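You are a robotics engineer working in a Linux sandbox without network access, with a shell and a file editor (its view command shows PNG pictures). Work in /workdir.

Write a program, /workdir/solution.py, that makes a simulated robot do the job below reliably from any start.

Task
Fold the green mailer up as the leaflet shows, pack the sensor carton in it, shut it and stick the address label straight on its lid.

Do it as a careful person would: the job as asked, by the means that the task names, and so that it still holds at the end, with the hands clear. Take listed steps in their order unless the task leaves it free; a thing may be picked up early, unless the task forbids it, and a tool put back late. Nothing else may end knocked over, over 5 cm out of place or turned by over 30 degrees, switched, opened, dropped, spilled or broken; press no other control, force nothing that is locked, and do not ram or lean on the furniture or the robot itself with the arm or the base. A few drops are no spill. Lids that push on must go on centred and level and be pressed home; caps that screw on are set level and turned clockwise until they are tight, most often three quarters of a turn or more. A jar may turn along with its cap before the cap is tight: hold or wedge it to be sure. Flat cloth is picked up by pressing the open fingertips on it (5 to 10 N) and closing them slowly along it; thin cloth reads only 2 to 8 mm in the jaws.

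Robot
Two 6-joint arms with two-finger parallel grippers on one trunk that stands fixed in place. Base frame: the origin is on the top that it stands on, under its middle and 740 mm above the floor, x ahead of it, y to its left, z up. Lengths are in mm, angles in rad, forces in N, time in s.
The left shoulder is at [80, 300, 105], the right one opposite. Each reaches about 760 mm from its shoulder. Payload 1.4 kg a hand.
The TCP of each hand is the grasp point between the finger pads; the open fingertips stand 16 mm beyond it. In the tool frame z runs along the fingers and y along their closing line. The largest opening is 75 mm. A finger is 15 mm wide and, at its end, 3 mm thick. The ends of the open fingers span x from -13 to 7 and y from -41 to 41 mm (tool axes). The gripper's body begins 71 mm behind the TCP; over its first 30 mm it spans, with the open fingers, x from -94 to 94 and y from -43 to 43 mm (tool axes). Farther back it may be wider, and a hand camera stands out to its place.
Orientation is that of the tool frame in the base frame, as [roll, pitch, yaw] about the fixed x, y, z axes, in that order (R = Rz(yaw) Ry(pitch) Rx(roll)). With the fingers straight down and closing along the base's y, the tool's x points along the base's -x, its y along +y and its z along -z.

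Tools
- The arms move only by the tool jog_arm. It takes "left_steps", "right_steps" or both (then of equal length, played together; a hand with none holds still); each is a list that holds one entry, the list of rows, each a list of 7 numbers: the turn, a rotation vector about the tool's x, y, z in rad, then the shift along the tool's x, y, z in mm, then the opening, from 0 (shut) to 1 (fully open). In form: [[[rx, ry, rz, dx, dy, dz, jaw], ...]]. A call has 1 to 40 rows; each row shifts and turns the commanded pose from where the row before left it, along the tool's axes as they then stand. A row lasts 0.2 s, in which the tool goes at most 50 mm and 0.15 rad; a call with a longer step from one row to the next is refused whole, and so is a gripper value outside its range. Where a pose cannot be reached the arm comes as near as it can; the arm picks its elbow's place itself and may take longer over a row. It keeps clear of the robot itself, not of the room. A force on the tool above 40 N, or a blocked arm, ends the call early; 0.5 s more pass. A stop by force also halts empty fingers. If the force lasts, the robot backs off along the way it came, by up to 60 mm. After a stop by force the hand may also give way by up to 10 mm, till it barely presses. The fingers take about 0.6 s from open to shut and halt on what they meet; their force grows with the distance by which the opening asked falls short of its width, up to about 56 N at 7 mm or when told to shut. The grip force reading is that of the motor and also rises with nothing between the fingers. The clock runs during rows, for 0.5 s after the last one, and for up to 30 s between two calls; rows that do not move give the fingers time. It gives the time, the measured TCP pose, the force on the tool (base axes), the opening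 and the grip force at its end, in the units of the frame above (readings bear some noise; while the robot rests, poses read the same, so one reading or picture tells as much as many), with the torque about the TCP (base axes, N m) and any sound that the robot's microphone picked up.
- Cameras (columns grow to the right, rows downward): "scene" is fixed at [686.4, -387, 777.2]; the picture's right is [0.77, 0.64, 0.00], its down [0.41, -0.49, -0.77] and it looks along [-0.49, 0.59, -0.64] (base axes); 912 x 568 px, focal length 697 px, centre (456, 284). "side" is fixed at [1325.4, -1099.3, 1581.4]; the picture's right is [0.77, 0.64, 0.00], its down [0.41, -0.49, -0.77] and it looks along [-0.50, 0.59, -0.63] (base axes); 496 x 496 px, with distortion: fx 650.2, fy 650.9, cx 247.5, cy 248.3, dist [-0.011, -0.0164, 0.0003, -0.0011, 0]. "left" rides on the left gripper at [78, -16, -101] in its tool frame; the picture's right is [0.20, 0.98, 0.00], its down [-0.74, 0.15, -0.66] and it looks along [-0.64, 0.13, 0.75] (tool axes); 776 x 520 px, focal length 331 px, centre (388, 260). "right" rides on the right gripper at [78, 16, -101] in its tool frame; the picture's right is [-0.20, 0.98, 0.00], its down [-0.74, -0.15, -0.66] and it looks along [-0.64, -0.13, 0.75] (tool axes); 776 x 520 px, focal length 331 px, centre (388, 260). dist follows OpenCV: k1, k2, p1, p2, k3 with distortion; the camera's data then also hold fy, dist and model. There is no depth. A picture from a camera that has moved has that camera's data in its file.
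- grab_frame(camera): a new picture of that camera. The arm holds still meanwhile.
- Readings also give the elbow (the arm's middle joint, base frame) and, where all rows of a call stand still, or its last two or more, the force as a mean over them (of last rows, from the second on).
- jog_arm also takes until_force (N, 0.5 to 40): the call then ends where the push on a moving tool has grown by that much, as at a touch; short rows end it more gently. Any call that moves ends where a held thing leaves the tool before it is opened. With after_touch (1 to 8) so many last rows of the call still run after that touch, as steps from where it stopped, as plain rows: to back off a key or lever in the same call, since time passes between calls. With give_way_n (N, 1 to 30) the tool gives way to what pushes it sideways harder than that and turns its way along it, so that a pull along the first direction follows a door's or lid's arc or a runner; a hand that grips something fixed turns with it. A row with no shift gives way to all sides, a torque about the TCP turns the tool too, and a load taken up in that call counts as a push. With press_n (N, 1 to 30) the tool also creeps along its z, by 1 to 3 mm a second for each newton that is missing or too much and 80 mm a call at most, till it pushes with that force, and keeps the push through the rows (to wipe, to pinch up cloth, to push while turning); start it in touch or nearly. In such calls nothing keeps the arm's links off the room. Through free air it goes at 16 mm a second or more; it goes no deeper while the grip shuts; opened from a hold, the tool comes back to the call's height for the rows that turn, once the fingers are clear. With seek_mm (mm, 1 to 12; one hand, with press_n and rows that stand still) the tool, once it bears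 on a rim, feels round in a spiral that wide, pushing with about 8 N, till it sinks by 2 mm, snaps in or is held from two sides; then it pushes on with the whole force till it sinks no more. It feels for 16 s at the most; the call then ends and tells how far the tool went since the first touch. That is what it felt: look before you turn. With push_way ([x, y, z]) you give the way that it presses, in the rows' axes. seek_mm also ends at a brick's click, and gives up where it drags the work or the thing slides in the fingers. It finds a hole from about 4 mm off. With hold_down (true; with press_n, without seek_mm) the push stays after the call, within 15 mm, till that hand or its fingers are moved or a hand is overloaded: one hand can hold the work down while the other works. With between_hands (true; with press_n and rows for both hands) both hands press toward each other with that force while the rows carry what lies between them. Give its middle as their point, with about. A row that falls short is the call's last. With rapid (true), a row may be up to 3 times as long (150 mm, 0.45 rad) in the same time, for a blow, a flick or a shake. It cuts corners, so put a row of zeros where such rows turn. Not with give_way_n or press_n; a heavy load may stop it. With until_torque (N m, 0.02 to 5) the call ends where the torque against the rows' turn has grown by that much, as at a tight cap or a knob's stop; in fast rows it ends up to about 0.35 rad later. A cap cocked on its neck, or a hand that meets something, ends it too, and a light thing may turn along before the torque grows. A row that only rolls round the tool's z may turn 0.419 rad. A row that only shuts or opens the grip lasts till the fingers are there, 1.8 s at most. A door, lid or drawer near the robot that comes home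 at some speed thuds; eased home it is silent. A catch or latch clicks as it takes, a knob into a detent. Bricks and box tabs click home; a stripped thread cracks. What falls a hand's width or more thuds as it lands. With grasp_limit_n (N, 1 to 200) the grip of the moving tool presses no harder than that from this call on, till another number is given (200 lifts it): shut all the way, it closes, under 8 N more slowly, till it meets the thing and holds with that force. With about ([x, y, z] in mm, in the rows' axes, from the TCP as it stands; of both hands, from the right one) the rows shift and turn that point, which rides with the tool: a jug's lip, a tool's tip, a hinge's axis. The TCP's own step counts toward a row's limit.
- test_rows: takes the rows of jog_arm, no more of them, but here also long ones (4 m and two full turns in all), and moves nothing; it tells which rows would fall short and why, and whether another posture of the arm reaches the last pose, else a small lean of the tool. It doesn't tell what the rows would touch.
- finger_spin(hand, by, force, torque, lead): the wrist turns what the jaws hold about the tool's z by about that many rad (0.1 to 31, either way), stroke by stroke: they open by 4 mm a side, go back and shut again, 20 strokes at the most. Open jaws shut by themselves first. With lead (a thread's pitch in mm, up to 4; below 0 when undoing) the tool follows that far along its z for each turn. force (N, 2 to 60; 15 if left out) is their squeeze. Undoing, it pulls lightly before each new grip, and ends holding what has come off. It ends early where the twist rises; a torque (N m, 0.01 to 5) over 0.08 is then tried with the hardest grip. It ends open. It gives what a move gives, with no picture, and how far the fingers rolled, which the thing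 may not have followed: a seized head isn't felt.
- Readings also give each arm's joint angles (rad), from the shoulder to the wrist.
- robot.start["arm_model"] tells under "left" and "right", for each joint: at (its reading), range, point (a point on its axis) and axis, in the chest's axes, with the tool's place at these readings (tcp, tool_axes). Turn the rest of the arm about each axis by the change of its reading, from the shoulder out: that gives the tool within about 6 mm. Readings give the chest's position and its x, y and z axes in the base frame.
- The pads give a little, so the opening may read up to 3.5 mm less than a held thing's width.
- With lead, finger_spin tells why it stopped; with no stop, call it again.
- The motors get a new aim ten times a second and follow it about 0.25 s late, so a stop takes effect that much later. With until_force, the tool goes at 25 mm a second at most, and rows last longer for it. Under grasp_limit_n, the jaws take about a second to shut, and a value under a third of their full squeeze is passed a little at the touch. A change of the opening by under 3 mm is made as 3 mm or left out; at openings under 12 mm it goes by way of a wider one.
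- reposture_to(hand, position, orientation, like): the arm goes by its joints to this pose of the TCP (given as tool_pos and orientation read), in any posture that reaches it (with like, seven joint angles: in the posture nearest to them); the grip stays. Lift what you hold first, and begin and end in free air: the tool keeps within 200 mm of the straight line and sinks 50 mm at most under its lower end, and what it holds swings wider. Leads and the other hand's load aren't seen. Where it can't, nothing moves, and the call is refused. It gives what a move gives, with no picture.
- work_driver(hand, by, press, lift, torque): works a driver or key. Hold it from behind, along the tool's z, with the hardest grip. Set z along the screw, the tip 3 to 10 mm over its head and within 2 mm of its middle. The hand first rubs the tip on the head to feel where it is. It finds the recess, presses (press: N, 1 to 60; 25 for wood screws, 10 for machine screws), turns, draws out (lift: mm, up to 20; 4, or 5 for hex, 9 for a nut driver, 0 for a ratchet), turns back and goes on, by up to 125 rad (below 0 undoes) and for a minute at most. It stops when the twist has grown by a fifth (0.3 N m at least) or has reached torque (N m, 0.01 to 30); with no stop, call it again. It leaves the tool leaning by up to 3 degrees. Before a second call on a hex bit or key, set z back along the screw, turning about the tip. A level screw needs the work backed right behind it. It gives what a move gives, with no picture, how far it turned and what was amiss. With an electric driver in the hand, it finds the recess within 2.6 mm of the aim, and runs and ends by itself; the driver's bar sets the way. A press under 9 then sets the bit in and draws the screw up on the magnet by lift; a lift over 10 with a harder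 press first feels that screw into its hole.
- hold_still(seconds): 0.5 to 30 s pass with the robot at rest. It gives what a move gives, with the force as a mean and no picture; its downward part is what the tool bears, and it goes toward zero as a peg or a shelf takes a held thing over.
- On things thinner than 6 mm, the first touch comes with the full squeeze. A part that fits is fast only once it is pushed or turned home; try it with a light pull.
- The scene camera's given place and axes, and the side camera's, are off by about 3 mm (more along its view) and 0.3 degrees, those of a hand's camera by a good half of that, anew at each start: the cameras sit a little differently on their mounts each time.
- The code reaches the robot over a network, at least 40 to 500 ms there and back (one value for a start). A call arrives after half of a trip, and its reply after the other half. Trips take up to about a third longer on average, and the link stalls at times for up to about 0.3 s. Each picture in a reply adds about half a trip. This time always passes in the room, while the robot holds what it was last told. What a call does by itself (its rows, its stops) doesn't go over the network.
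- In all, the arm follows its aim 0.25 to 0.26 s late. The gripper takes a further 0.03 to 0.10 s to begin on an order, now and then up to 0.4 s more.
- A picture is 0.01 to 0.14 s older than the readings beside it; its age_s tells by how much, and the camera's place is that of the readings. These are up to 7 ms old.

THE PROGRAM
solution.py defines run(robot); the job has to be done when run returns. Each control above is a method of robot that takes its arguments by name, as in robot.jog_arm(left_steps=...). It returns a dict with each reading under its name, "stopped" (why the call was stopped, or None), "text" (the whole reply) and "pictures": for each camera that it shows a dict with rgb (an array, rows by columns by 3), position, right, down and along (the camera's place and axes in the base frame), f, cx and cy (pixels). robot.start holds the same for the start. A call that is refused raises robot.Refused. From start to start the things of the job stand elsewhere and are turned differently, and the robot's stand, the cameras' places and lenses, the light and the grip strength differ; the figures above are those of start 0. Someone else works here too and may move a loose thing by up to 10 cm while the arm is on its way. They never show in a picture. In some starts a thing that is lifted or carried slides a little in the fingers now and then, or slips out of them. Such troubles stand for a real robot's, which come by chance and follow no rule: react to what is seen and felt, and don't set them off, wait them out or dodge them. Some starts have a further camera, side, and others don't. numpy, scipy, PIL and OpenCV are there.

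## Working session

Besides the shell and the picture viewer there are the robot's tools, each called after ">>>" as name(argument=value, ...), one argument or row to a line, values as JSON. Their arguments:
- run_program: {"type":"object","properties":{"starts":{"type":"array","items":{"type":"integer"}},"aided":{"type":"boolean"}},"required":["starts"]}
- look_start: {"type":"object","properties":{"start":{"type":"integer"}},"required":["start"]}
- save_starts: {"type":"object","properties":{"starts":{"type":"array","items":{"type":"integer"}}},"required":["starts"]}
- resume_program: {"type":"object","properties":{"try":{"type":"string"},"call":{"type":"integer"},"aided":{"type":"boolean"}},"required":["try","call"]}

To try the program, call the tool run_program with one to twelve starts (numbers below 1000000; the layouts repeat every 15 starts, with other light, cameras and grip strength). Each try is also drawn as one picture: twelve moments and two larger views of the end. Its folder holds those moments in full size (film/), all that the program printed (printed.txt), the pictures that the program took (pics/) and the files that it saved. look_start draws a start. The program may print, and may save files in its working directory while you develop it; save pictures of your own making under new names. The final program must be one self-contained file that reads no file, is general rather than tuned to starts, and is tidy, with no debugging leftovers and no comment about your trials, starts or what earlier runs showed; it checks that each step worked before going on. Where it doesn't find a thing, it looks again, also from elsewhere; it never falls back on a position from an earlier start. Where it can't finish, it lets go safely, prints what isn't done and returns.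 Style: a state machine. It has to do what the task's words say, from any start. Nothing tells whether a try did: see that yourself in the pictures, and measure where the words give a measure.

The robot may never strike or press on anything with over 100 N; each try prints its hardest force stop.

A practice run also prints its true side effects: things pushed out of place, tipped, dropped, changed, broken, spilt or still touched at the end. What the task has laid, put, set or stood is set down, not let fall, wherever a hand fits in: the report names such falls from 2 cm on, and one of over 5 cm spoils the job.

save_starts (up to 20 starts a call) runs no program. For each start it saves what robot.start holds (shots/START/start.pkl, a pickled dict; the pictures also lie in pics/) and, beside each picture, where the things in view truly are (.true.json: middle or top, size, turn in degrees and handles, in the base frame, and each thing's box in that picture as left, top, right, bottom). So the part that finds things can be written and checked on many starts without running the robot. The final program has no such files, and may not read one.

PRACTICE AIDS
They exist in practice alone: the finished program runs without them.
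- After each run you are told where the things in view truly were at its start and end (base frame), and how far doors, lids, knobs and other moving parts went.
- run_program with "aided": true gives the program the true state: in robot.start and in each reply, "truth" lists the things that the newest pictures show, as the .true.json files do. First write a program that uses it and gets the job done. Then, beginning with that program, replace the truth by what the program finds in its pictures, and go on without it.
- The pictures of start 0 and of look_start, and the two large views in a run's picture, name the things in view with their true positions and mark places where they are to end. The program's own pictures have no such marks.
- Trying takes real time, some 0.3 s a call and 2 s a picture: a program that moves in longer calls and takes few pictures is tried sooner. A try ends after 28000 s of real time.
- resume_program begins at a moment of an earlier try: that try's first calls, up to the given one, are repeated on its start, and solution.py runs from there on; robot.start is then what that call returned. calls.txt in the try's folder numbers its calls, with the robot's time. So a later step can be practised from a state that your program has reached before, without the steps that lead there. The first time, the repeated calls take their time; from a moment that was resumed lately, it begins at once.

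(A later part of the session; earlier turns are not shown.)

```bash
cd /workdir; cat src/a_geom.py
```

```text
import cv2
import numpy as np
from scipy.ndimage import map_coordinates
from scipy.spatial import ConvexHull, cKDTree
from scipy.spatial.transform import Rotation

LEFT, RIGHT = "left", "right"
HANDS = (LEFT, RIGHT)
X, Y, Z = np.eye(3)


# ---------------------------------------------------------------- geometry

def vec(*v):
    return np.array(v, float)


def unit(v):
    return np.asarray(v, float) / np.linalg.norm(v)


def sin(degrees):
    return np.sin(np.radians(degrees))


def cos(degrees):
    return np.cos(np.radians(degrees))


def cross(a, b):
    return vec(a[1] * b[2] - a[2] * b[1], a[2] * b[0] - a[0] * b[2], a[0] * b[1] - a[1] * b[0])


def rotv(v):
    return cv2.Rodrigues(np.asarray(v, float))[0]


def logv(R):
    return Rotation.from_matrix(R).as_rotvec()


def rot(axis, degrees):
    return rotv(np.asarray(axis, float) * np.radians(degrees))


def frame(p=(0, 0, 0), R=np.eye(3), blank=np.eye(4)):
    T = blank.copy()
    T[:3, :3], T[:3, 3] = R, p
    return T


def inv(T):
    return frame(-T[:3, :3].T @ T[:3, 3], T[:3, :3].T)


def apply(T, points):
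    return np.asarray(points, float) @ T[:3, :3].T + T[:3, 3]


def turn_about(point, axis, degrees):
    R = rot(axis, degrees)
    return frame(point - R @ point, R)


def blend(A, B, t):
    R = A[:3, :3] @ rotv(t * logv(A[:3, :3].T @ B[:3, :3]))
    return frame(A[:3, 3] * (1 - t) + B[:3, 3] * t, R)


def orthonormal(M):
    u, _, vt = np.linalg.svd(M)
    return u @ vt


def attitude(along, camera_side):
    """Tool axes with the fingers pointing `along` and the camera toward `camera_side`."""
    z = unit(along)
    x = unit(camera_side - z * (z @ camera_side))
    return np.array([x, cross(z, x), z]).T


def placed(point, R, tool_point):
    """The tool pose with axes R that puts `tool_point` (tool frame) at `point`."""
    return frame(np.asarray(point, float) - R @ np.asarray(tool_point, float), R)


def cuboid(xs, ys, zs):
    return np.array([(x, y, z) for x in xs for y in ys for z in zs], float)


# ---------------------------------------------------------------- the arms

JOINTS = [0, 1, 3, 4, 5, 6]
SERVO_STIFFNESS = vec(80, 80, 80, 10, 10, 10)  # N m / rad
TIP = vec(-3, 0, 16)                           # middle of the fingertips, tool frame
BALL = np.array([unit(p) for p in cuboid((-1, 0, 1), (-1, 0, 1), (-1, 0, 1)) if p.any()])


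class Arm:
    """Kinematics of one arm, in terms of its readings."""

    def __init__(self, start, hand):
        model, chest = start["arm_model"][hand], vec(*start["chest position"])
        self.home = np.array(model["at"])[JOINTS]
        self.limits = np.array(model["range"])[JOINTS]
        self.points = np.array(model["point"])[JOINTS] + chest
        self.axes = np.array([unit(a) for a in np.array(model["axis"])[JOINTS]])
        self.tool = frame(model["tcp"] + chest, orthonormal(np.array(model["tool_axes"]).T))
        self.camera_y = -18 if hand == LEFT else 18
        self.parts = {}
        self.limits[1, 0] = -0.9    # the upper arm doesn't lean far back
        self.limits[2] = 0.35, 2.8  # the elbow is neither straight nor folded onto the arm
        wrist = self.points[5] + self.axes[5] * ((self.points[4] - self.points[5]) @ self.axes[5])
        self.wrist = apply(inv(self.tool), wrist)
        self.radial, self.across = np.cross(self.axes[1], Z), np.cross(self.axes[5], self.axes[4])
        self.plane = [self.flat(point) for point in (*self.points[1:4], wrist)]

    def chain(self, q):
        """The tool pose, and a point on and the direction of each joint's axis."""
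        T, points, axes = np.eye(4), [], []
        for p, a, d in zip(self.points, self.axes, q - self.home):
            points.append(apply(T, p))
            axes.append(T[:3, :3] @ a)
            R = rotv(a * d)
            T = T @ frame(p - R @ p, R)
        return T @ self.tool, np.array(points), np.array(axes)

    def pose(self, q):
        return self.chain(q)[0]

    def jacobian(self, q):
        T, points, axes = self.chain(q)
        return T, np.vstack([np.cross(axes, T[:3, 3] - points).T, axes.T])

    def flat(self, point):
        """A place in the arm's plane at its home readings, as reach + 1j * height."""
        return (point - self.points[0]) @ self.radial + 1j * point[2]

    def solve(self, T):
        """The joint angles for pose T, stops aside; None if it is too far."""
        wrist = apply(T, self.wrist) - self.points[0]
        swing = np.angle((wrist[0] + 1j * wrist[1]) / (self.radial[0] + 1j * self.radial[1]))
        R = rotv(-swing * Z) @ T[:3, :3] @ self.tool[:3, :3].T
        now, home = R @ self.axes[5], self.axes[5]
        yaw = np.arcsin(home @ self.axes[1]) - np.arcsin(np.clip(now @ self.axes[1], -1, 1))
        yaw *= np.sign(self.across @ self.axes[1])
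        pitch = -np.angle((now @ self.radial + 1j * now[2]) / (home @ self.radial + 1j * home[2]))
        shoulder, elbow, knuckle, rest = self.plane
        goal = (np.hypot(*wrist[:2]) + 1j * (wrist[2] + self.points[0][2])
                - (rest - knuckle) * np.exp(-1j * pitch) - shoulder)
        upper, fore = elbow - shoulder, knuckle - elbow
        cosine = (abs(goal) ** 2 + abs(upper) ** 2 - abs(fore) ** 2) / (2 * abs(goal) * abs(upper))
        if abs(cosine) > 1:
            return None
        raised = goal / abs(goal) * abs(upper) * np.exp(1j * np.arccos(cosine))
        first, second = -np.angle(raised / upper), -np.angle((goal - raised) / fore)
        rolled = (rotv(pitch * self.axes[1]) @ rotv(yaw * self.axes[4])).T @ R @ self.axes[4]
        roll = np.arctan2(rolled @ self.across, rolled @ self.axes[4])
        turns = vec(swing * self.axes[0][2], first, second - first, pitch - second, yaw, roll)
        middle = self.limits.mean(1)
        return middle + (self.home + turns - middle + np.pi) % (2 * np.pi) - np.pi

    def margin(self, q):
        """The least distance of the joints from their stops."""
        return -np.inf if q is None else np.minimum(q - self.limits[:, 0], self.limits[:, 1] - q).min()

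    def weight_torques(self, q):
        """Rough torques (N m) that the arm's own weight puts on its joints."""
        T, P, axes = self.chain(q)
        places = np.array([(P[1] + P[2]) / 2, (P[2] + P[3]) / 2, P[3], P[4], P[5], apply(T, (-44, 0, -90))])
        masses, borne_by = vec(1.4, 1.0, 0.4, 0.4, 0.4, 0.7), vec(1, 2, 3, 3, 4, 5)
        borne = masses * (borne_by >= np.arange(6)[:, None])
        levers = borne @ places - borne.sum(1)[:, None] * P
        return 9.8e-3 * (levers[:, 0] * axes[:, 1] - levers[:, 1] * axes[:, 0])

    def hand_parts(self, gap):
        """The convex bodies (tool frame) that cover the two fingers, the rail, the motor and the camera."""
        gap = round(gap)
        if gap not in self.parts:
            tip = np.array([(4, 0, 16), (-9, 0, 16), (4, 3, 16), (-9, 3, 16), (5, 0, -17), (-40, 0, -17),
                            (5, 8, -17), (-40, 8, -17)], float) + (0, gap / 2, 0)
            root = np.array([(5, 0, -17), (-40, 0, -17), (5, 8, -17), (-40, 8, -17), (5, -2, -52), (5, 27, -42),
                             (-108, -2, -52), (-108, 34, -44)], float) + (0, gap / 2, 0)
            half, mirror = max(56, gap / 2 + 45), (1, -1, 1)
            self.parts[gap] = [Body(points) for points in (
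                tip, tip * mirror, root, root * mirror, cuboid((-100, 5), (-half, half), (-82, -50)),
                cuboid((-76, -16), (-30, 30), (-215, -82)), cuboid((-16, 80), (-24, 24), (-124, -108)),
                BALL * 22 + (86, self.camera_y, -111))]
        return self.parts[gap]

    def links(self, joint_points):
        """The foot and the links as capsules: two ends and a radius each."""
        P = joint_points
        return [(P[0] * (1, 1, 0) + 30 * Z, P[1], 52), (P[1], P[2], 48), (P[2], P[3], 68), (P[3], P[5], 48)]


class Body:
    """A convex body."""

    def __init__(self, points):
        hull = ConvexHull(points)
        self.corners, self.planes = points[hull.vertices], np.unique(hull.equations.round(4), axis=0)
        pairs = self.corners[:, None], self.corners[None]
        spots = np.vstack([(pairs[0] * t + pairs[1] * (1 - t)).reshape(-1, 3) for t in (0, 0.2, 0.4)])
        self.cloud = spots[np.unique((spots / 14).round(), axis=0, return_index=True)[1]]

    def distance(self, points):
        return (points @ self.planes[:, :3].T + self.planes[:, 3]).max(1).min()


def capsule_distance(points, a, b, radius):
    along = np.clip((points - a) @ (b - a) / ((b - a) @ (b - a)), 0, 1)
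    return np.linalg.norm(points - a - along[:, None] * (b - a), axis=1).min() - radius


# ---------------------------------------------------------------- the mailer
# Mailer frame: origin on the table under the middle of the base, x toward the front wall, z up.
# Sides are named by the sign of y.

CARD = 3.0
HALF_DEPTH, HALF_WIDTH = 56.5, 88.0
WALL = 58.0
SIDES = (1, -1)


class Panel:
    """One stiff panel of the blank; it folds upward about its crease."""

    def __init__(self, parent, crease, outward, corners, cut):
        self.parent = parent
        self.crease = vec(*crease, CARD / 2)
        self.outward = vec(*outward, 0)
        self.axis = np.cross(self.outward, Z)
        self.corners = np.array(corners, float)
        middle = self.corners.mean(0)
        self.spots, self.normals = np.zeros((0, 3)), np.zeros((0, 3))
        for line in cut:
            line = np.array(line, float)
            for a, b in zip(line, line[1:]):
                count = int(np.linalg.norm(b - a) / 4)
                along = unit(b - a)
                normal = vec(along[1], -along[0], 0)
                normal *= np.sign(normal[:2] @ (a - middle))
                spots = a + (b - a) * ((np.arange(count) + 0.5) / max(count, 1))[:, None]
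                self.spots = np.vstack([self.spots, np.c_[spots, np.zeros(count)]])
                self.normals = np.vstack([self.normals, np.tile(normal, (count, 1))])
        hull = cv2.convexHull(self.corners.astype(np.float32))[:, 0].astype(float)
        edges = np.roll(hull, -1, 0) - hull
        inward = np.c_[-edges[:, 1], edges[:, 0]] / np.linalg.norm(edges, axis=1)[:, None]
        self.fence = inward, (inward * hull).sum(1)
        low, high = hull.min(0), hull.max(0)
        grid = cuboid(np.arange(low[0], high[0], 12), np.arange(low[1], high[1], 12), [0])[:, :2]
        rim = [a + e * t for a, e in zip(hull, edges) for t in np.arange(0, 1, 7 / np.linalg.norm(e))]
        cloud = np.vstack([grid[self.depth_inside(grid) > 4], rim])
        self.cloud = np.c_[cloud, np.full(len(cloud), CARD / 2)]

    def depth_inside(self, xy):
        return (xy @ self.fence[0].T - self.fence[1]).min(-1)


def make_panels():
    def both(half):
        return half + [(u, -v) for u, v in half[::-1]]

    def each(*lines):
        return [[(u, s * v) for u, v in line] for line in lines for s in SIDES]

    tuck = [(-225, 73.3), (-258, 72.6), (-267.4, 69.2), (-273.2, 63), (-276.5, 55)]
    panels = {
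        "base": Panel(None, (0, 0), (1, 0), both([(-56.5, 88), (56.5, 88)]),
                      each([(19, 80.0), (41, 80.0)], [(-19, 80.0), (-41, 80.0)])),
        "front": Panel("base", (56.5, 0), (1, 0), both([(56.5, 85), (114.5, 85)]),
                       each([(114.5, 12), (114.5, 84)])),
        "back": Panel("base", (-56.5, 0), (-1, 0), both([(-56.5, 85), (-115, 85)]), []),
        "lid": Panel("back", (-115, 0), (-1, 0), both([(-115, 77), (-225, 77)]), []),
        "tuck": Panel("lid", (-225, 0), (-1, 0), both(tuck), [both(tuck)]),
    }
    for s in SIDES:
        def side(points):
            return [(u, s * v) for u, v in points]

        for wall, f in (("front", 1), ("back", -1)):
            ear = side([(f * u, v) for u, v in
                        [(112.5, 85), (111, 113), (97, 138), (63.5, 138), (60.5, 135), (60, 85)]])
            panels[wall + " ear", s] = Panel(wall, (0, s * 85), (0, s), ear, [ear])
        outer = side([(58.2, 88), (58.2, 146.4), (-58.2, 146.4), (-58.2, 88)])
        panels["outer", s] = Panel("base", (0, s * 88), (0, s), outer, [outer[:2], outer[2:]])
        panels["top", s] = Panel(("outer", s), (0, s * 146.4), (0, s),
                                 side([(54, 146.4), (54, 153), (-54, 153), (-54, 146.4)]), [])
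        inner = side([(54, 153), (51.1, 209.6), (-51.1, 209.6), (-54, 153)])
        panels["inner", s] = Panel(("top", s), (0, s * 153), (0, s), inner,
                                   [side([(54, 153), (51.1, 209.6), (41, 209.6)]), side([(19, 209.6), (-19, 209.6)]),
                                    side([(-41, 209.6), (-51.1, 209.6), (-54, 153)])])
        wing = side([(-218.3, 77), (-201.3, 126.7), (-164, 126.7), (-155, 121.5), (-142.6, 113), (-128.8, 101),
                     (-118.6, 85.3), (-117, 77)])
        panels["wing", s] = Panel("lid", (0, s * 77), (0, s), wing, [wing[:-1]])
    return panels


PANELS = make_panels()
CREASES = list(PANELS)[1:]


def panel_frames(base, angles):
    """For each panel the motion that takes it from the flat blank to where it is."""
    frames = {"base": base}
    for name in CREASES:
        panel = PANELS[name]
        frames[name] = frames[panel.parent] @ turn_about(panel.crease, panel.axis, angles[name])
    return frames


def panels_hit(frames, eye, points):
    """For each panel, how far along the rays from `eye` (1 = at `points`) it is met; inf for a miss."""
    hits = {}
    for name, T in frames.items():
        back = inv(T)
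        start, ends = apply(back, eye), apply(back, points)
        face = CARD if start[2] > CARD / 2 else 0.0
        rays = ends - start
        t = (face - start[2]) / np.where(np.abs(rays[:, 2]) < 1e-9, 1e-9, rays[:, 2])
        inside = PANELS[name].depth_inside(start[:2] + rays[:, :2] * t[:, None]) > 0
        hits[name] = np.where(inside & (t > 0), t, np.inf)
    return hits
```

```bash
cd /workdir; cat src/b_vision.py
```

```text
from a_geom import *


# ---------------------------------------------------------------- pictures

MAST = [(vec(0, 0, 0), 900 * Z, 24), (vec(0, 0, 0), 60 * Z, 52)]


class View:
    """A picture with the readings that belong to it."""

    def __init__(self, camera, picture, readings):
        self.camera, self.readings, self.rgb = camera, readings, picture["rgb"]
        self.f, self.centre = picture["f"], vec(picture["cx"], picture["cy"]) - 0.5
        self.given = frame(picture["position"],
                           orthonormal(np.column_stack([picture[k] for k in ("right", "down", "along")])))
        self.pose = self.given
        self.smooth = cv2.GaussianBlur(self.rgb.astype(np.float32), (0, 0), 0.8)
        r, g, b = np.moveaxis(self.smooth, 2, 0)
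        self.excess = np.minimum(g - r, 4 * (g - b) + 0.4 * g)
        self.green = self.excess / (g + r + 20)
        self.hidden = np.zeros(self.green.shape, np.uint8)

    def project(self, points):
        local = apply(inv(self.pose), points)
        return self.centre + self.f * local[..., :2] / np.maximum(local[..., 2:], 1e-3)

    def rays(self, pixels):
        flat = (np.asarray(pixels, float) - self.centre) / self.f
        return np.concatenate([flat, np.ones(flat.shape[:-1] + (1,))], -1) @ self.pose[:3, :3].T

    def on_level(self, pixels, height):
        rays = self.rays(pixels)
        return self.pose[:3, 3] + rays * ((height - self.pose[2, 3]) / rays[..., 2:])

    def inside(self, pixels, border=3):
        size = vec(*self.green.shape[::-1])
        return ((pixels > border) & (pixels < size - 1 - border)).all(-1)

    def sample(self, image, pixels):
        return map_coordinates(image, [pixels[..., 1], pixels[..., 0]], order=1, mode="nearest")

    def free(self, pixels):
        return self.inside(pixels) & (self.sample(self.hidden, pixels) == 0)

    def hide(self, hulls):
        """Mark what the given convex bodies cover."""
        self.hidden[:] = 0
        for hull in hulls:
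            depth = apply(inv(self.pose), hull)[:, 2] - 12
            near, far = hull[depth <= 0], hull[depth > 0]
            if not len(far):
                continue
            share = (depth[depth > 0][:, None] / (depth[depth > 0][:, None] - depth[depth <= 0]))[..., None]
            cuts = (far[:, None] * (1 - share) + near * share).reshape(-1, 3)
            pixels = np.clip(self.project(np.vstack([far, cuts])), -2e4, 2e4).astype(np.int32)
            cv2.fillConvexPoly(self.hidden, cv2.convexHull(pixels), 255)
        self.hidden = cv2.dilate(self.hidden, np.ones((7, 7), np.uint8))

    def from_above(self, xs, ys, height, image):
        """`image` laid out on a level plane (rows by x, columns by y), and where that is really seen."""
        grid = np.stack([*np.meshgrid(xs, ys, indexing="ij"), np.full((len(xs), len(ys)), height)], -1)
        pixels = self.project(grid).astype(np.float32)
        return cv2.remap(image, pixels[..., 0], pixels[..., 1], cv2.INTER_LINEAR), self.free(pixels)

    def green_ends(self, pixels, normals, reach):
        """How far along each normal the green ends, nearest first; nan where it doesn't within reach."""
        steps = np.arange(-np.ceil(reach.max()) - 4, np.ceil(reach.max()) + 4.1, 1.0)
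        line = pixels[:, None] + normals[:, None] * steps[:, None]
        excess, green, free = self.sample(self.excess, line), self.sample(self.green, line), self.free(line)
        fall = excess[:, 1:-3] - excess[:, 3:-1]
        before, peak, after = fall[:, :-2], fall[:, 1:-1], fall[:, 2:]
        within = green[:, :-6]
        beyond = np.minimum(np.minimum(green[:, 4:-2], green[:, 5:-1]), green[:, 6:])
        good = ((peak >= before) & (peak > after) & (peak > 0.2 * excess[:, :-6]) & (within > 0.05)
                & (beyond < 0.5 * within) & free[:, :-6] & free[:, 6:])
        where = steps[3:-3] + 0.5 * (before - after) / np.minimum(before - 2 * peak + after, -1e-6)
        distance = np.where(good & (np.abs(where) < reach[:, None]), np.abs(where), np.inf)
        nearest = distance.argmin(1)[:, None]
        return np.where(np.isfinite(distance.min(1)), np.take_along_axis(where, nearest, 1)[:, 0], np.nan)


def read_pose(readings, hand):
    return frame(readings[hand + "_tool_pos"],
                 Rotation.from_euler("xyz", readings[hand + "_orientation"]).as_matrix())


def read_joints(readings, hand):
    return np.array(readings[hand + "_joint angles"])[JOINTS]


class Tracker:
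    """One Gaussian estimate of the arms' and cameras' errors and of the mailer's place and folds.

    Each picture updates it by fitting the cut edges of the mailer's panels to where the green ends.
    """

    def __init__(self, arms):
        self.arms, self.slots, mean, spread = arms, {}, [], []

        def add(name, sigmas, values=0.0):
            self.slots[name] = slice(len(mean), len(mean) + len(sigmas))
            mean.extend(np.broadcast_to(values, len(sigmas)))
            spread.extend(sigmas)

        for hand in HANDS:
            add((hand, "zero"), [0.012, 0.012, 0.012, 0.04, 0.04, 0.04])
            add((hand, "flex"), [1e-6, 0.002, 0.002, 0.006, 0.006, 1e-6], [0, 0.001, 0.001, 0.012, 0.012, 0])
            add((hand, "stand"), [5, 5, 2.5])
            add((hand, "mount"), [1.0, 1.0, 1.3, 0.003, 0.003, 0.003])
        add(("scene", "mount"), [4, 4, 7, 0.007, 0.007, 0.007])
        add("jitter", [1e-3] * 6)
        add("base", [30, 30, 10])
        for name in CREASES:
            add(name, [0.2])
        self.x, self.P = np.array(mean, float), np.diag(np.square(spread))

    def __getitem__(self, name):
        return self.x[self.slots[name]]

    def reset(self, name, value, sigma):
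        slot = self.slots[name]
        self.x[slot] = value
        self.P[slot, :] = self.P[:, slot] = 0
        self.P[slot, slot] = np.diag(np.broadcast_to(np.square(sigma), len(self[name])))

    def loosen(self, name, sigma):
        slot = self.slots[name]
        self.P[slot, slot] += np.diag(np.broadcast_to(np.square(sigma), len(self[name])))

    def sigma(self, name):
        return np.sqrt(np.diag(self.P)[self.slots[name]])

    def angle(self, name):
        return self[name][0]

    def base(self):
        x, y, yaw = self["base"]
        return frame((x, y, 0), rot(Z, yaw))

    def frames(self):
        return panel_frames(self.base(), {name: self.angle(name) for name in CREASES})

    def joint_errors(self, hand, q):
        return self[hand, "zero"] + self[hand, "flex"] * self.arms[hand].weight_torques(q)

    def true_joints(self, readings, hand):
        q = self.arms[hand].solve(read_pose(readings, hand))
        q = read_joints(readings, hand) if q is None else q
        return q + self.joint_errors(hand, q)

    def true_pose(self, readings, hand):
        return frame(self[hand, "stand"]) @ self.arms[hand].pose(self.true_joints(readings, hand))

    def true_chain(self, hand, q):
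        """Like Arm.chain, but where the arm truly is at joint readings q."""
        tool, points, axes = self.arms[hand].chain(q + self.joint_errors(hand, q))
        return frame(self[hand, "stand"]) @ tool, points + self[hand, "stand"], axes

    def joints_for(self, hand, T):
        """The joint readings at which the tool truly has pose T; None if there are none."""
        q = self.arms[hand].solve(frame(-self[hand, "stand"]) @ T)
        q = None if q is None else q - self.joint_errors(hand, q)
        return q if self.arms[hand].margin(q) > 0 else None

    def locate(self, view):
        """Set the view's camera pose; give how it moves (shift, turn about the origin) with the state."""
        twists = np.zeros((6, len(self.x)))
        camera, pose = view.camera, view.given
        if camera in HANDS:
            q = self.true_joints(view.readings, camera)
            tool, points, axes = self.arms[camera].chain(q)
            pose = frame(self[camera, "stand"]) @ tool @ inv(read_pose(view.readings, camera)) @ pose
            joints = np.vstack([np.cross(points, axes).T, axes.T])
            twists[:, self.slots[camera, "zero"]] = joints
            twists[:, self.slots[camera, "flex"]] = joints * self.arms[camera].weight_torques(q)
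            twists[:3, self.slots[camera, "stand"]] = np.eye(3)
        for name in ((camera, "mount"), "jitter"):
            pose = pose @ frame(self[name][:3], rotv(self[name][3:]))
            R = pose[:3, :3]
            twists[:, self.slots[name]] = np.block([[R, np.cross(pose[:3, 3], R.T).T], [np.zeros((3, 3)), R]])
        view.pose = pose
        return twists

    def hide_robot(self, view):
        hulls = []
        capsules = list(MAST)
        for hand, arm in self.arms.items():
            tool, points, _ = arm.chain(self.true_joints(view.readings, hand))
            stand = self[hand, "stand"]
            parts, links = arm.hand_parts(view.readings[hand + "_finger_gap"]), arm.links(points + stand)
            if hand == view.camera:
                parts, links = parts[:5], links[:2]
            hulls += [apply(tool, part.corners) + stand for part in parts]
            capsules += links
        view.hide(hulls + [np.vstack([a + BALL * r, b + BALL * r]) for a, b, r in capsules])

    def edges(self, view, twists):
        """The cut edges that should show: pixels, outward normals, slopes by the state, panel names."""
        frames, eye = self.frames(), view.pose[:3, 3]
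        spots, alongs, outs, beyonds, owners = [], [], [], [], []
        for i, (name, panel) in enumerate(PANELS.items()):
            T = frames[name]
            face = CARD if apply(inv(T), eye)[2] > CARD / 2 else 0.0
            spots.append(apply(T, panel.spots + face * Z))
            beyonds.append(apply(T, panel.spots + (CARD - face) * Z))
            outs.append(panel.normals @ T[:3, :3].T)
            alongs.append(np.cross(panel.normals, Z) @ T[:3, :3].T)
            owners.append(np.full(len(panel.spots), i))
        spots, alongs, outs, beyonds, owners = map(np.concatenate, (spots, alongs, outs, beyonds, owners))
        pixels = view.project(spots)
        tangents = view.project(spots + alongs * 0.1) - pixels
        normals = tangents[:, ::-1] * (1, -1) / (np.linalg.norm(tangents, axis=1)[:, None] + 1e-9)
        spread = ((view.project(spots + outs * 0.1) - pixels) * normals).sum(1) * 10
        normals *= np.where(spread < 0, -1, 1)[:, None]
        cut_width = ((view.project(beyonds) - pixels) * normals).sum(1)
        local = apply(inv(view.pose), spots)
        keep = view.free(pixels) & (local[:, 2] > 25) & (np.abs(spread) > 0.15 * view.f / local[:, 2])
        for offset in (-3, 0, 5, 2):
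            hits = panels_hit(frames, eye, eye + view.rays(pixels + offset * normals) * local[:, 2:])
            others = np.array([np.where(owners == i, np.inf, t) for i, t in enumerate(hits.values())]).min(0)
            keep &= others > 1 + (4 if offset > 0 else -1) / local[:, 2].clip(1)
        keep &= np.isinf(others) | (cut_width > 1.5)
        spots, pixels, normals, local, owners = (a[keep] for a in (spots, pixels, normals, local, owners))
        pull = np.c_[normals, -(normals * local[:, :2]).sum(1) / local[:, 2]] * view.f / local[:, 2:]
        pull = pull @ view.pose[:3, :3].T
        wrench = np.c_[pull, np.cross(spots, pull)]
        slopes = -wrench @ twists

        def turning(point, axis):
            return np.radians(wrench @ np.r_[np.cross(point, axis), axis])

        slopes[:, self.slots["base"]] = np.c_[pull[:, :2], turning(frames["base"][:3, 3], Z)]
        names = list(PANELS)
        for i, name in enumerate(names):
            while name != "base":
                T, panel = frames[name], PANELS[name]
                slopes[owners == i, self.slots[name].start] = turning(
                    apply(T, panel.crease), T[:3, :3] @ panel.axis)[owners == i]
                name = panel.parent
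        return pixels, normals, slopes, owners

    def fit(self, view, prior):
        """Pull the state onto the edges in the view; give the information gained and the edges' misses."""
        stiffness = np.linalg.inv(self.P)
        for share in (1, 1, 0.7, 0.5, 0.35, 0.25, 0.15, 0.1, 0.05, 0, 0, 0):
            pixels, normals, slopes, owners = self.edges(view, self.locate(view))
            if not len(pixels):
                return stiffness, np.zeros(0), owners
            reach = np.clip(share * 2.5 * np.sqrt(((slopes @ self.P) * slopes).sum(1)), 0, 70) + 3.5
            misses = view.green_ends(pixels, normals, reach)
            found = np.isfinite(misses)
            miss = np.nan_to_num(misses)
            weights = found / (1 + (miss / (reach / 3.5)) ** 2) / (1.5 ** 2 + (reach / 6) ** 2)
            information = stiffness + slopes.T @ (slopes * weights[:, None])
            self.x += np.linalg.solve(information, slopes.T @ (weights * miss) - stiffness @ (self.x - prior))
        return information, misses, owners

    def update(self, view, tries=1):
        """Take a view in. Gives, for each panel, how many edge spots matched and how many should have."""
        self.reset("jitter", 0, [0.5, 0.5, 0.5, 0.002, 0.002, 0.002] if view.camera in HANDS
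                   else [0.3, 0.3, 0.3, 0.0003, 0.0003, 0.0003])
        prior, random, results = self.x.copy(), np.random.default_rng(0), []
        self.locate(view)
        self.hide_robot(view)
        for attempt in range(tries):
            self.x = prior + (attempt > 0) * np.linalg.cholesky(self.P) @ random.standard_normal(len(prior))
            information, misses, owners = self.fit(view, prior)
            matched = np.abs(np.nan_to_num(misses, nan=9)) < 1.8
            score = matched.sum() - 0.5 * (~matched).sum() - (self.x - prior) @ np.linalg.solve(self.P, self.x - prior)
            results.append((score, self.x, information, matched, owners))
            if matched.size and matched.mean() > 0.9:
                break
        _, self.x, information, matched, owners = max(results, key=lambda result: result[0])
        if matched.sum() >= 20 and matched.mean() > 0.6:
            P = np.linalg.inv(information)
            self.P = (P + P.T) / 2
        else:
            self.x, matched = prior, matched & False
        self.locate(view)
        return {name: vec(matched[owners == i].sum(), (owners == i).sum()) for i, name in enumerate(PANELS)}

    def search_blank(self, view):
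        """Find the flat blank anywhere on the table; give the share of it that is seen green."""
        self.locate(view)
        self.hide_robot(view)
        cell, half = 5.0, 60
        xs, ys = np.arange(-250, 800, cell), np.arange(-700, 900, cell)
        green, seen = view.from_above(xs, ys, CARD, view.green)
        evidence = np.where(seen, np.where(green > 0.06, 1, -0.6), 0).astype(np.float32)
        best = (-np.inf,)
        for yaw in range(0, 360, 3):
            shape = np.zeros((2 * half + 1, 2 * half + 1), np.float32)
            for panel in PANELS.values():
                corners = (panel.corners @ rot(Z, yaw)[:2, :2].T / cell + half)[:, ::-1]
                cv2.fillConvexPoly(shape, np.round(corners * 16).astype(np.int32), 1, shift=4)
            scores = cv2.matchTemplate(evidence, shape, cv2.TM_CCORR) / shape.sum()
            i, j = np.unravel_index(scores.argmax(), scores.shape)
            best = max(best, (scores[i, j], xs[i + half], ys[j + half], (yaw + 180) % 360 - 180))
        self.reset("base", best[1:], [8, 8, 3])
        return best[0]
```

```bash
cd /workdir; cat src/c_motion.py
```

```text
from b_vision import *
from itertools import islice, product


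# ---------------------------------------------------------------- moving

class Failed(Exception):
    """A step did not work."""


class Step:
    """A true pose of the tool, its opening, and what it is to exert there (N at `point`, N mm).

    For planning it also tells how the mailer will then stand and which panels may be touched.
    """

    def __init__(self, pose, gap=0.0, force=(0, 0, 0), point=TIP, torque=(0, 0, 0), frames=None, touch=()):
        self.pose, self.gap, self.frames, self.touch = pose, gap, frames, touch
        self.force, self.point, self.torque = force, point, torque

    def wrench(self):
        return np.r_[self.force, cross(self.pose[:3, :3] @ self.point, self.force) + self.torque]


class Obstacles:
    """What one arm has to keep clear of."""

    def __init__(self, cell, hand, frames=None, other=None, skip=()):
        self.cell, self.hand, self.arm = cell, hand, cell.arms[hand]
        frames = cell.tracker.frames() if frames is None else frames
        clouds = [apply(frames[name], panel.cloud) for name, panel in PANELS.items() if name not in skip]
        clouds += [cloud for name, cloud in cell.things.items() if name not in skip]
        self.cloud = np.vstack(clouds)
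        name = opposite(hand)
        q, gap = other or (cell.parking[name], 0)
        tool, points, _ = cell.tracker.true_chain(name, q)
        self.capsules = MAST + cell.arms[name].links(points)
        self.other_hand = apply(tool, np.vstack([part.cloud for part in cell.arms[name].hand_parts(gap)]))

    def clearances(self, q, gap):
        """Room (mm) of the fingertips to the things, of the rest of the arm to them, and to the robot."""
        tool, points, axes = self.cell.tracker.true_chain(self.hand, q)
        parts, links = self.arm.hand_parts(gap), self.arm.links(points)
        local = apply(inv(tool), self.cloud)
        local = np.vstack([local[np.abs(local + 90 * Z).max(1) < 170], 999 * Z])
        rooms = [min(part.distance(local) - CARD / 2, apply(tool, part.corners)[:, 2].min()) for part in parts]
        rooms += [min(capsule_distance(self.cloud, *link), link[1][2] - link[2]) for link in links[1:]]
        corners = apply(tool, np.vstack([part.corners for part in parts[2:]]))
        spine = np.vstack([a + (b - a) * np.linspace(0, 1, 7)[:, None] for a, b, _ in links[2:]])
        local = apply(inv(tool), self.other_hand)
        robot = [part.distance(local) for part in parts]
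        robot += [capsule_distance(self.other_hand, *link) for link in links[2:]]
        robot += [capsule_distance(corners, *capsule) for capsule in self.capsules + links[:2]]
        robot += [capsule_distance(spine, *capsule) - 50 for capsule in self.capsules]
        robot.append((points[5] - points[0]) @ cross(axes[1], Z) - 60)
        return min(rooms[:2]), min(rooms[2:]), min(robot)

    def room(self, q, gap):
        tips, rest, robot = self.clearances(q, gap)
        return min(tips, rest, robot - 5)

    def route(self, start, goal, gap, wanted=18.0):
        """Joint waypoints from start to goal that keep clear, by growing a tree from each end."""
        reach = vec(400, 400, 350, 220, 220, 110)
        ends = [(q, min(wanted, self.room(q, gap) - 1)) for q in (start, goal)]

        def length(a, b):
            return np.linalg.norm((a - b) * reach, axis=-1)

        def clear_up_to(a, b):
            last, count = a, int(length(a, b) / 14) + 1
            for q in a + (b - a) * (np.arange(1, count + 1) / count)[:, None]:
                need = min([wanted] + [least + 0.12 * length(q, end) for end, least in ends])
                if self.room(q, gap) < need:
                    return last, False
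                last = q
            return b, True

        def shortened(way):
            result, at = [], 0
            while at < len(way) - 1:
                at = next((i for i in range(len(way) - 1, at + 1, -1) if clear_up_to(way[at], way[i])[1]), at + 1)
                result.append(way[at])
            return result

        def drawn_back(q):
            pose = self.arm.pose(q)
            shifts = [-pose[:3, 2] * 45, 45 * Z, 80 * Z - pose[:3, 2] * 40, -pose[:3, 2] * 110]
            ends = [self.arm.solve(frame(shift) @ pose) for shift in shifts]
            return [[q]] + [[q, end] for end in ends if self.arm.margin(end) > 0.03 and clear_up_to(q, end)[1]]

        if clear_up_to(start, goal)[1]:
            return [goal]
        trees = [drawn_back(start), drawn_back(goal)]
        for first, second in sorted(product(*trees), key=lambda pair: len(pair[0] + pair[1])):
            if clear_up_to(first[-1], second[-1])[1]:
                return shortened(first + second[::-1])
        random = np.random.default_rng(0)
        low, high = (self.arm.limits + (0.08, -0.08)).T
        for attempt in range(500):
            centre = start + (goal - start) * random.random()
            aim = np.clip(centre + random.standard_normal(6) * (50 + attempt / 2) / reach, low, high)
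            ways = []
            for tree in trees if attempt % 2 else trees[::-1]:
                way = tree[length(np.array([way[-1] for way in tree]), aim).argmin()]
                aim, arrived = clear_up_to(way[-1], aim)
                if aim is way[-1]:
                    break
                tree.append(way + [aim])
                ways.append(tree[-1])
            if len(ways) == 2 and arrived:
                first, second = ways if attempt % 2 else ways[::-1]
                return shortened(first + second[-2::-1])
        raise Failed("found no free way for the %s arm" % self.hand)


def opposite(hand):
    return RIGHT if hand == LEFT else LEFT


PARKING = {hand: frame((290, y, 160), attitude(vec(0.3, 0, -1), vec(-1, y / 400, 0)))
           for hand, y in ((LEFT, 410), (RIGHT, -410))}


class Cell:
    """The robot, moved by true poses, and what is known of the things around it."""

    def __init__(self, robot):
        self.robot, self.readings = robot, robot.start
        self.arms = {hand: Arm(robot.start, hand) for hand in HANDS}
        self.tracker = Tracker(self.arms)
        self.aim = {hand: read_pose(robot.start, hand) for hand in HANDS}
        self.opening = {hand: self.gap(hand) for hand in HANDS}
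        self.things = {}
        self.parking = {hand: self.arms[hand].solve(PARKING[hand]) for hand in HANDS}

    def joints(self, hand):
        return read_joints(self.readings, hand)

    def pose(self, hand):
        return self.tracker.true_pose(self.readings, hand)

    def gap(self, hand):
        return self.readings[hand + "_finger_gap"]

    def view(self, camera):
        view = View(camera, self.robot.grab_frame(camera=camera)["pictures"][camera], self.readings)
        self.tracker.locate(view)
        return view

    def where(self, hand):
        return self.joints(hand), self.gap(hand)

    def rate(self, hand, steps, other=None, floor=0.0):
        """The least room (about mm) that these steps leave, to things, to the robot and to the joints' stops."""
        arm, checked, worst = self.arms[hand], [], np.inf
        for step in steps:
            q = arm.solve(step.pose)
            q = None if q is None else q - self.tracker[hand, "zero"]
            worst = min(worst, np.degrees(arm.margin(q)) - 3)
            if worst < floor:
                return -np.inf
            checked.append((q, step))
        for q, step in checked:
            _, rest, robot = Obstacles(self, hand, step.frames, other, step.touch).clearances(q, step.gap)
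            worst = min(worst, rest + 2, robot - 5)
            if worst < floor:
                return -np.inf
        return worst

    def choose(self, what, steps_of, options, other=None, ample=14.0):
        """Of options (bonus, hand, details) the one whose `steps_of(*details)` leave most room plus bonus."""
        best, choice = -np.inf, None
        for bonus, hand, details in sorted(options, key=lambda option: -option[0]):
            if ample + bonus > best:
                room = min(ample, self.rate(hand, steps_of(*details), other, max(0.0, best - bonus)))
                if room + bonus > best:
                    best, choice = room + bonus, (hand, details)
        if choice is None:
            raise Failed("found no room to " + what)
        return choice

    def aims(self, hand, steps):
        """The poses to command for these steps: soft joints need a lead to exert a force."""
        arm, result = self.arms[hand], []
        for step in steps:
            q = self.tracker.joints_for(hand, step.pose)
            if q is None:
                raise Failed("the %s arm can't reach a pose" % hand)
            lead = arm.jacobian(q)[1].T @ step.wrench() / 1000 / SERVO_STIFFNESS
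            result.append((arm.pose(np.clip(q + lead, *(arm.limits + (0.01, -0.01)).T)), step.gap))
        return result

    def play(self, aims, pace, turn=0.14, **options):
        """Run through the aims of one hand or both, by at most `pace` mm a row. False if it was stopped."""
        rows, last = {hand: [] for hand in aims}, {hand: (self.aim[hand], self.opening[hand]) for hand in aims}
        for index in range(max(map(len, aims.values()))):
            goals = {hand: way[min(index, len(way) - 1)] for hand, way in aims.items()}
            moves = [inv(last[hand][0]) @ goal[0] for hand, goal in goals.items()]
            count = int(max(max(np.linalg.norm(M[:3, 3]) / pace, np.linalg.norm(logv(M[:3, :3])) / turn)
                            for M in moves)) + 1
            for hand, (pose, gap) in goals.items():
                rows[hand] += [(blend(last[hand][0], pose, t), last[hand][1] * (1 - t) + gap * t)
                               for t in np.arange(1, count + 1) / count]
            last = goals
        for first in range(0, len(rows[hand]), 40):
            call = {}
            for hand in aims:
                call[hand + "_steps"] = [[]]
                for pose, gap in rows[hand][first:first + 40]:
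                    move = inv(self.aim[hand]) @ pose
                    row = np.r_[logv(move[:3, :3]), move[:3, 3], np.clip(gap / 75, 0, 1)]
                    call[hand + "_steps"][0].append(row.tolist())
                    self.aim[hand], self.opening[hand] = pose, gap
            self.readings = self.robot.jog_arm(**call, **options)
            if self.readings["stopped"]:
                for hand in aims:
                    self.aim[hand] = read_pose(self.readings, hand)
                return False
        return True

    def move(self, hand, steps, pace=15, **options):
        return self.play({hand: self.aims(hand, steps)}, pace, **options)

    def set_gap(self, hand, gap, **options):
        self.opening[hand] = gap
        return self.play({hand: [(self.aim[hand], gap)]}, 1, **options)

    def travel(self, hand, pose, gap=0.0):
        """Go through free air to a pose."""
        arm, start = self.arms[hand], self.joints(hand)
        goal = self.tracker.joints_for(hand, pose)
        if goal is None:
            raise Failed("the %s arm can't reach a pose" % hand)
        obstacles = Obstacles(self, hand, other=self.where(opposite(hand)))
        way = [start] + obstacles.route(start, goal, max(gap, self.gap(hand)))
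        aims = []
        for a, b in zip(way, way[1:]):
            count = int(np.abs((b - a) * (1.2, 1.2, 1, 1, 1, 1)).max() / 0.11) + 1
            aims += [(arm.pose(a + (b - a) * t), gap) for t in np.arange(1, count + 1) / count]
        if not self.play({hand: aims}, 48, 0.148):
            raise Failed("the %s arm met something on its way" % hand)

    def park(self, hand):
        if np.abs(self.joints(hand) - self.parking[hand]).max() > 0.15:
            self.travel(hand, PARKING[hand])

    def wait(self, seconds):
        self.readings = self.robot.hold_still(seconds=seconds)
```

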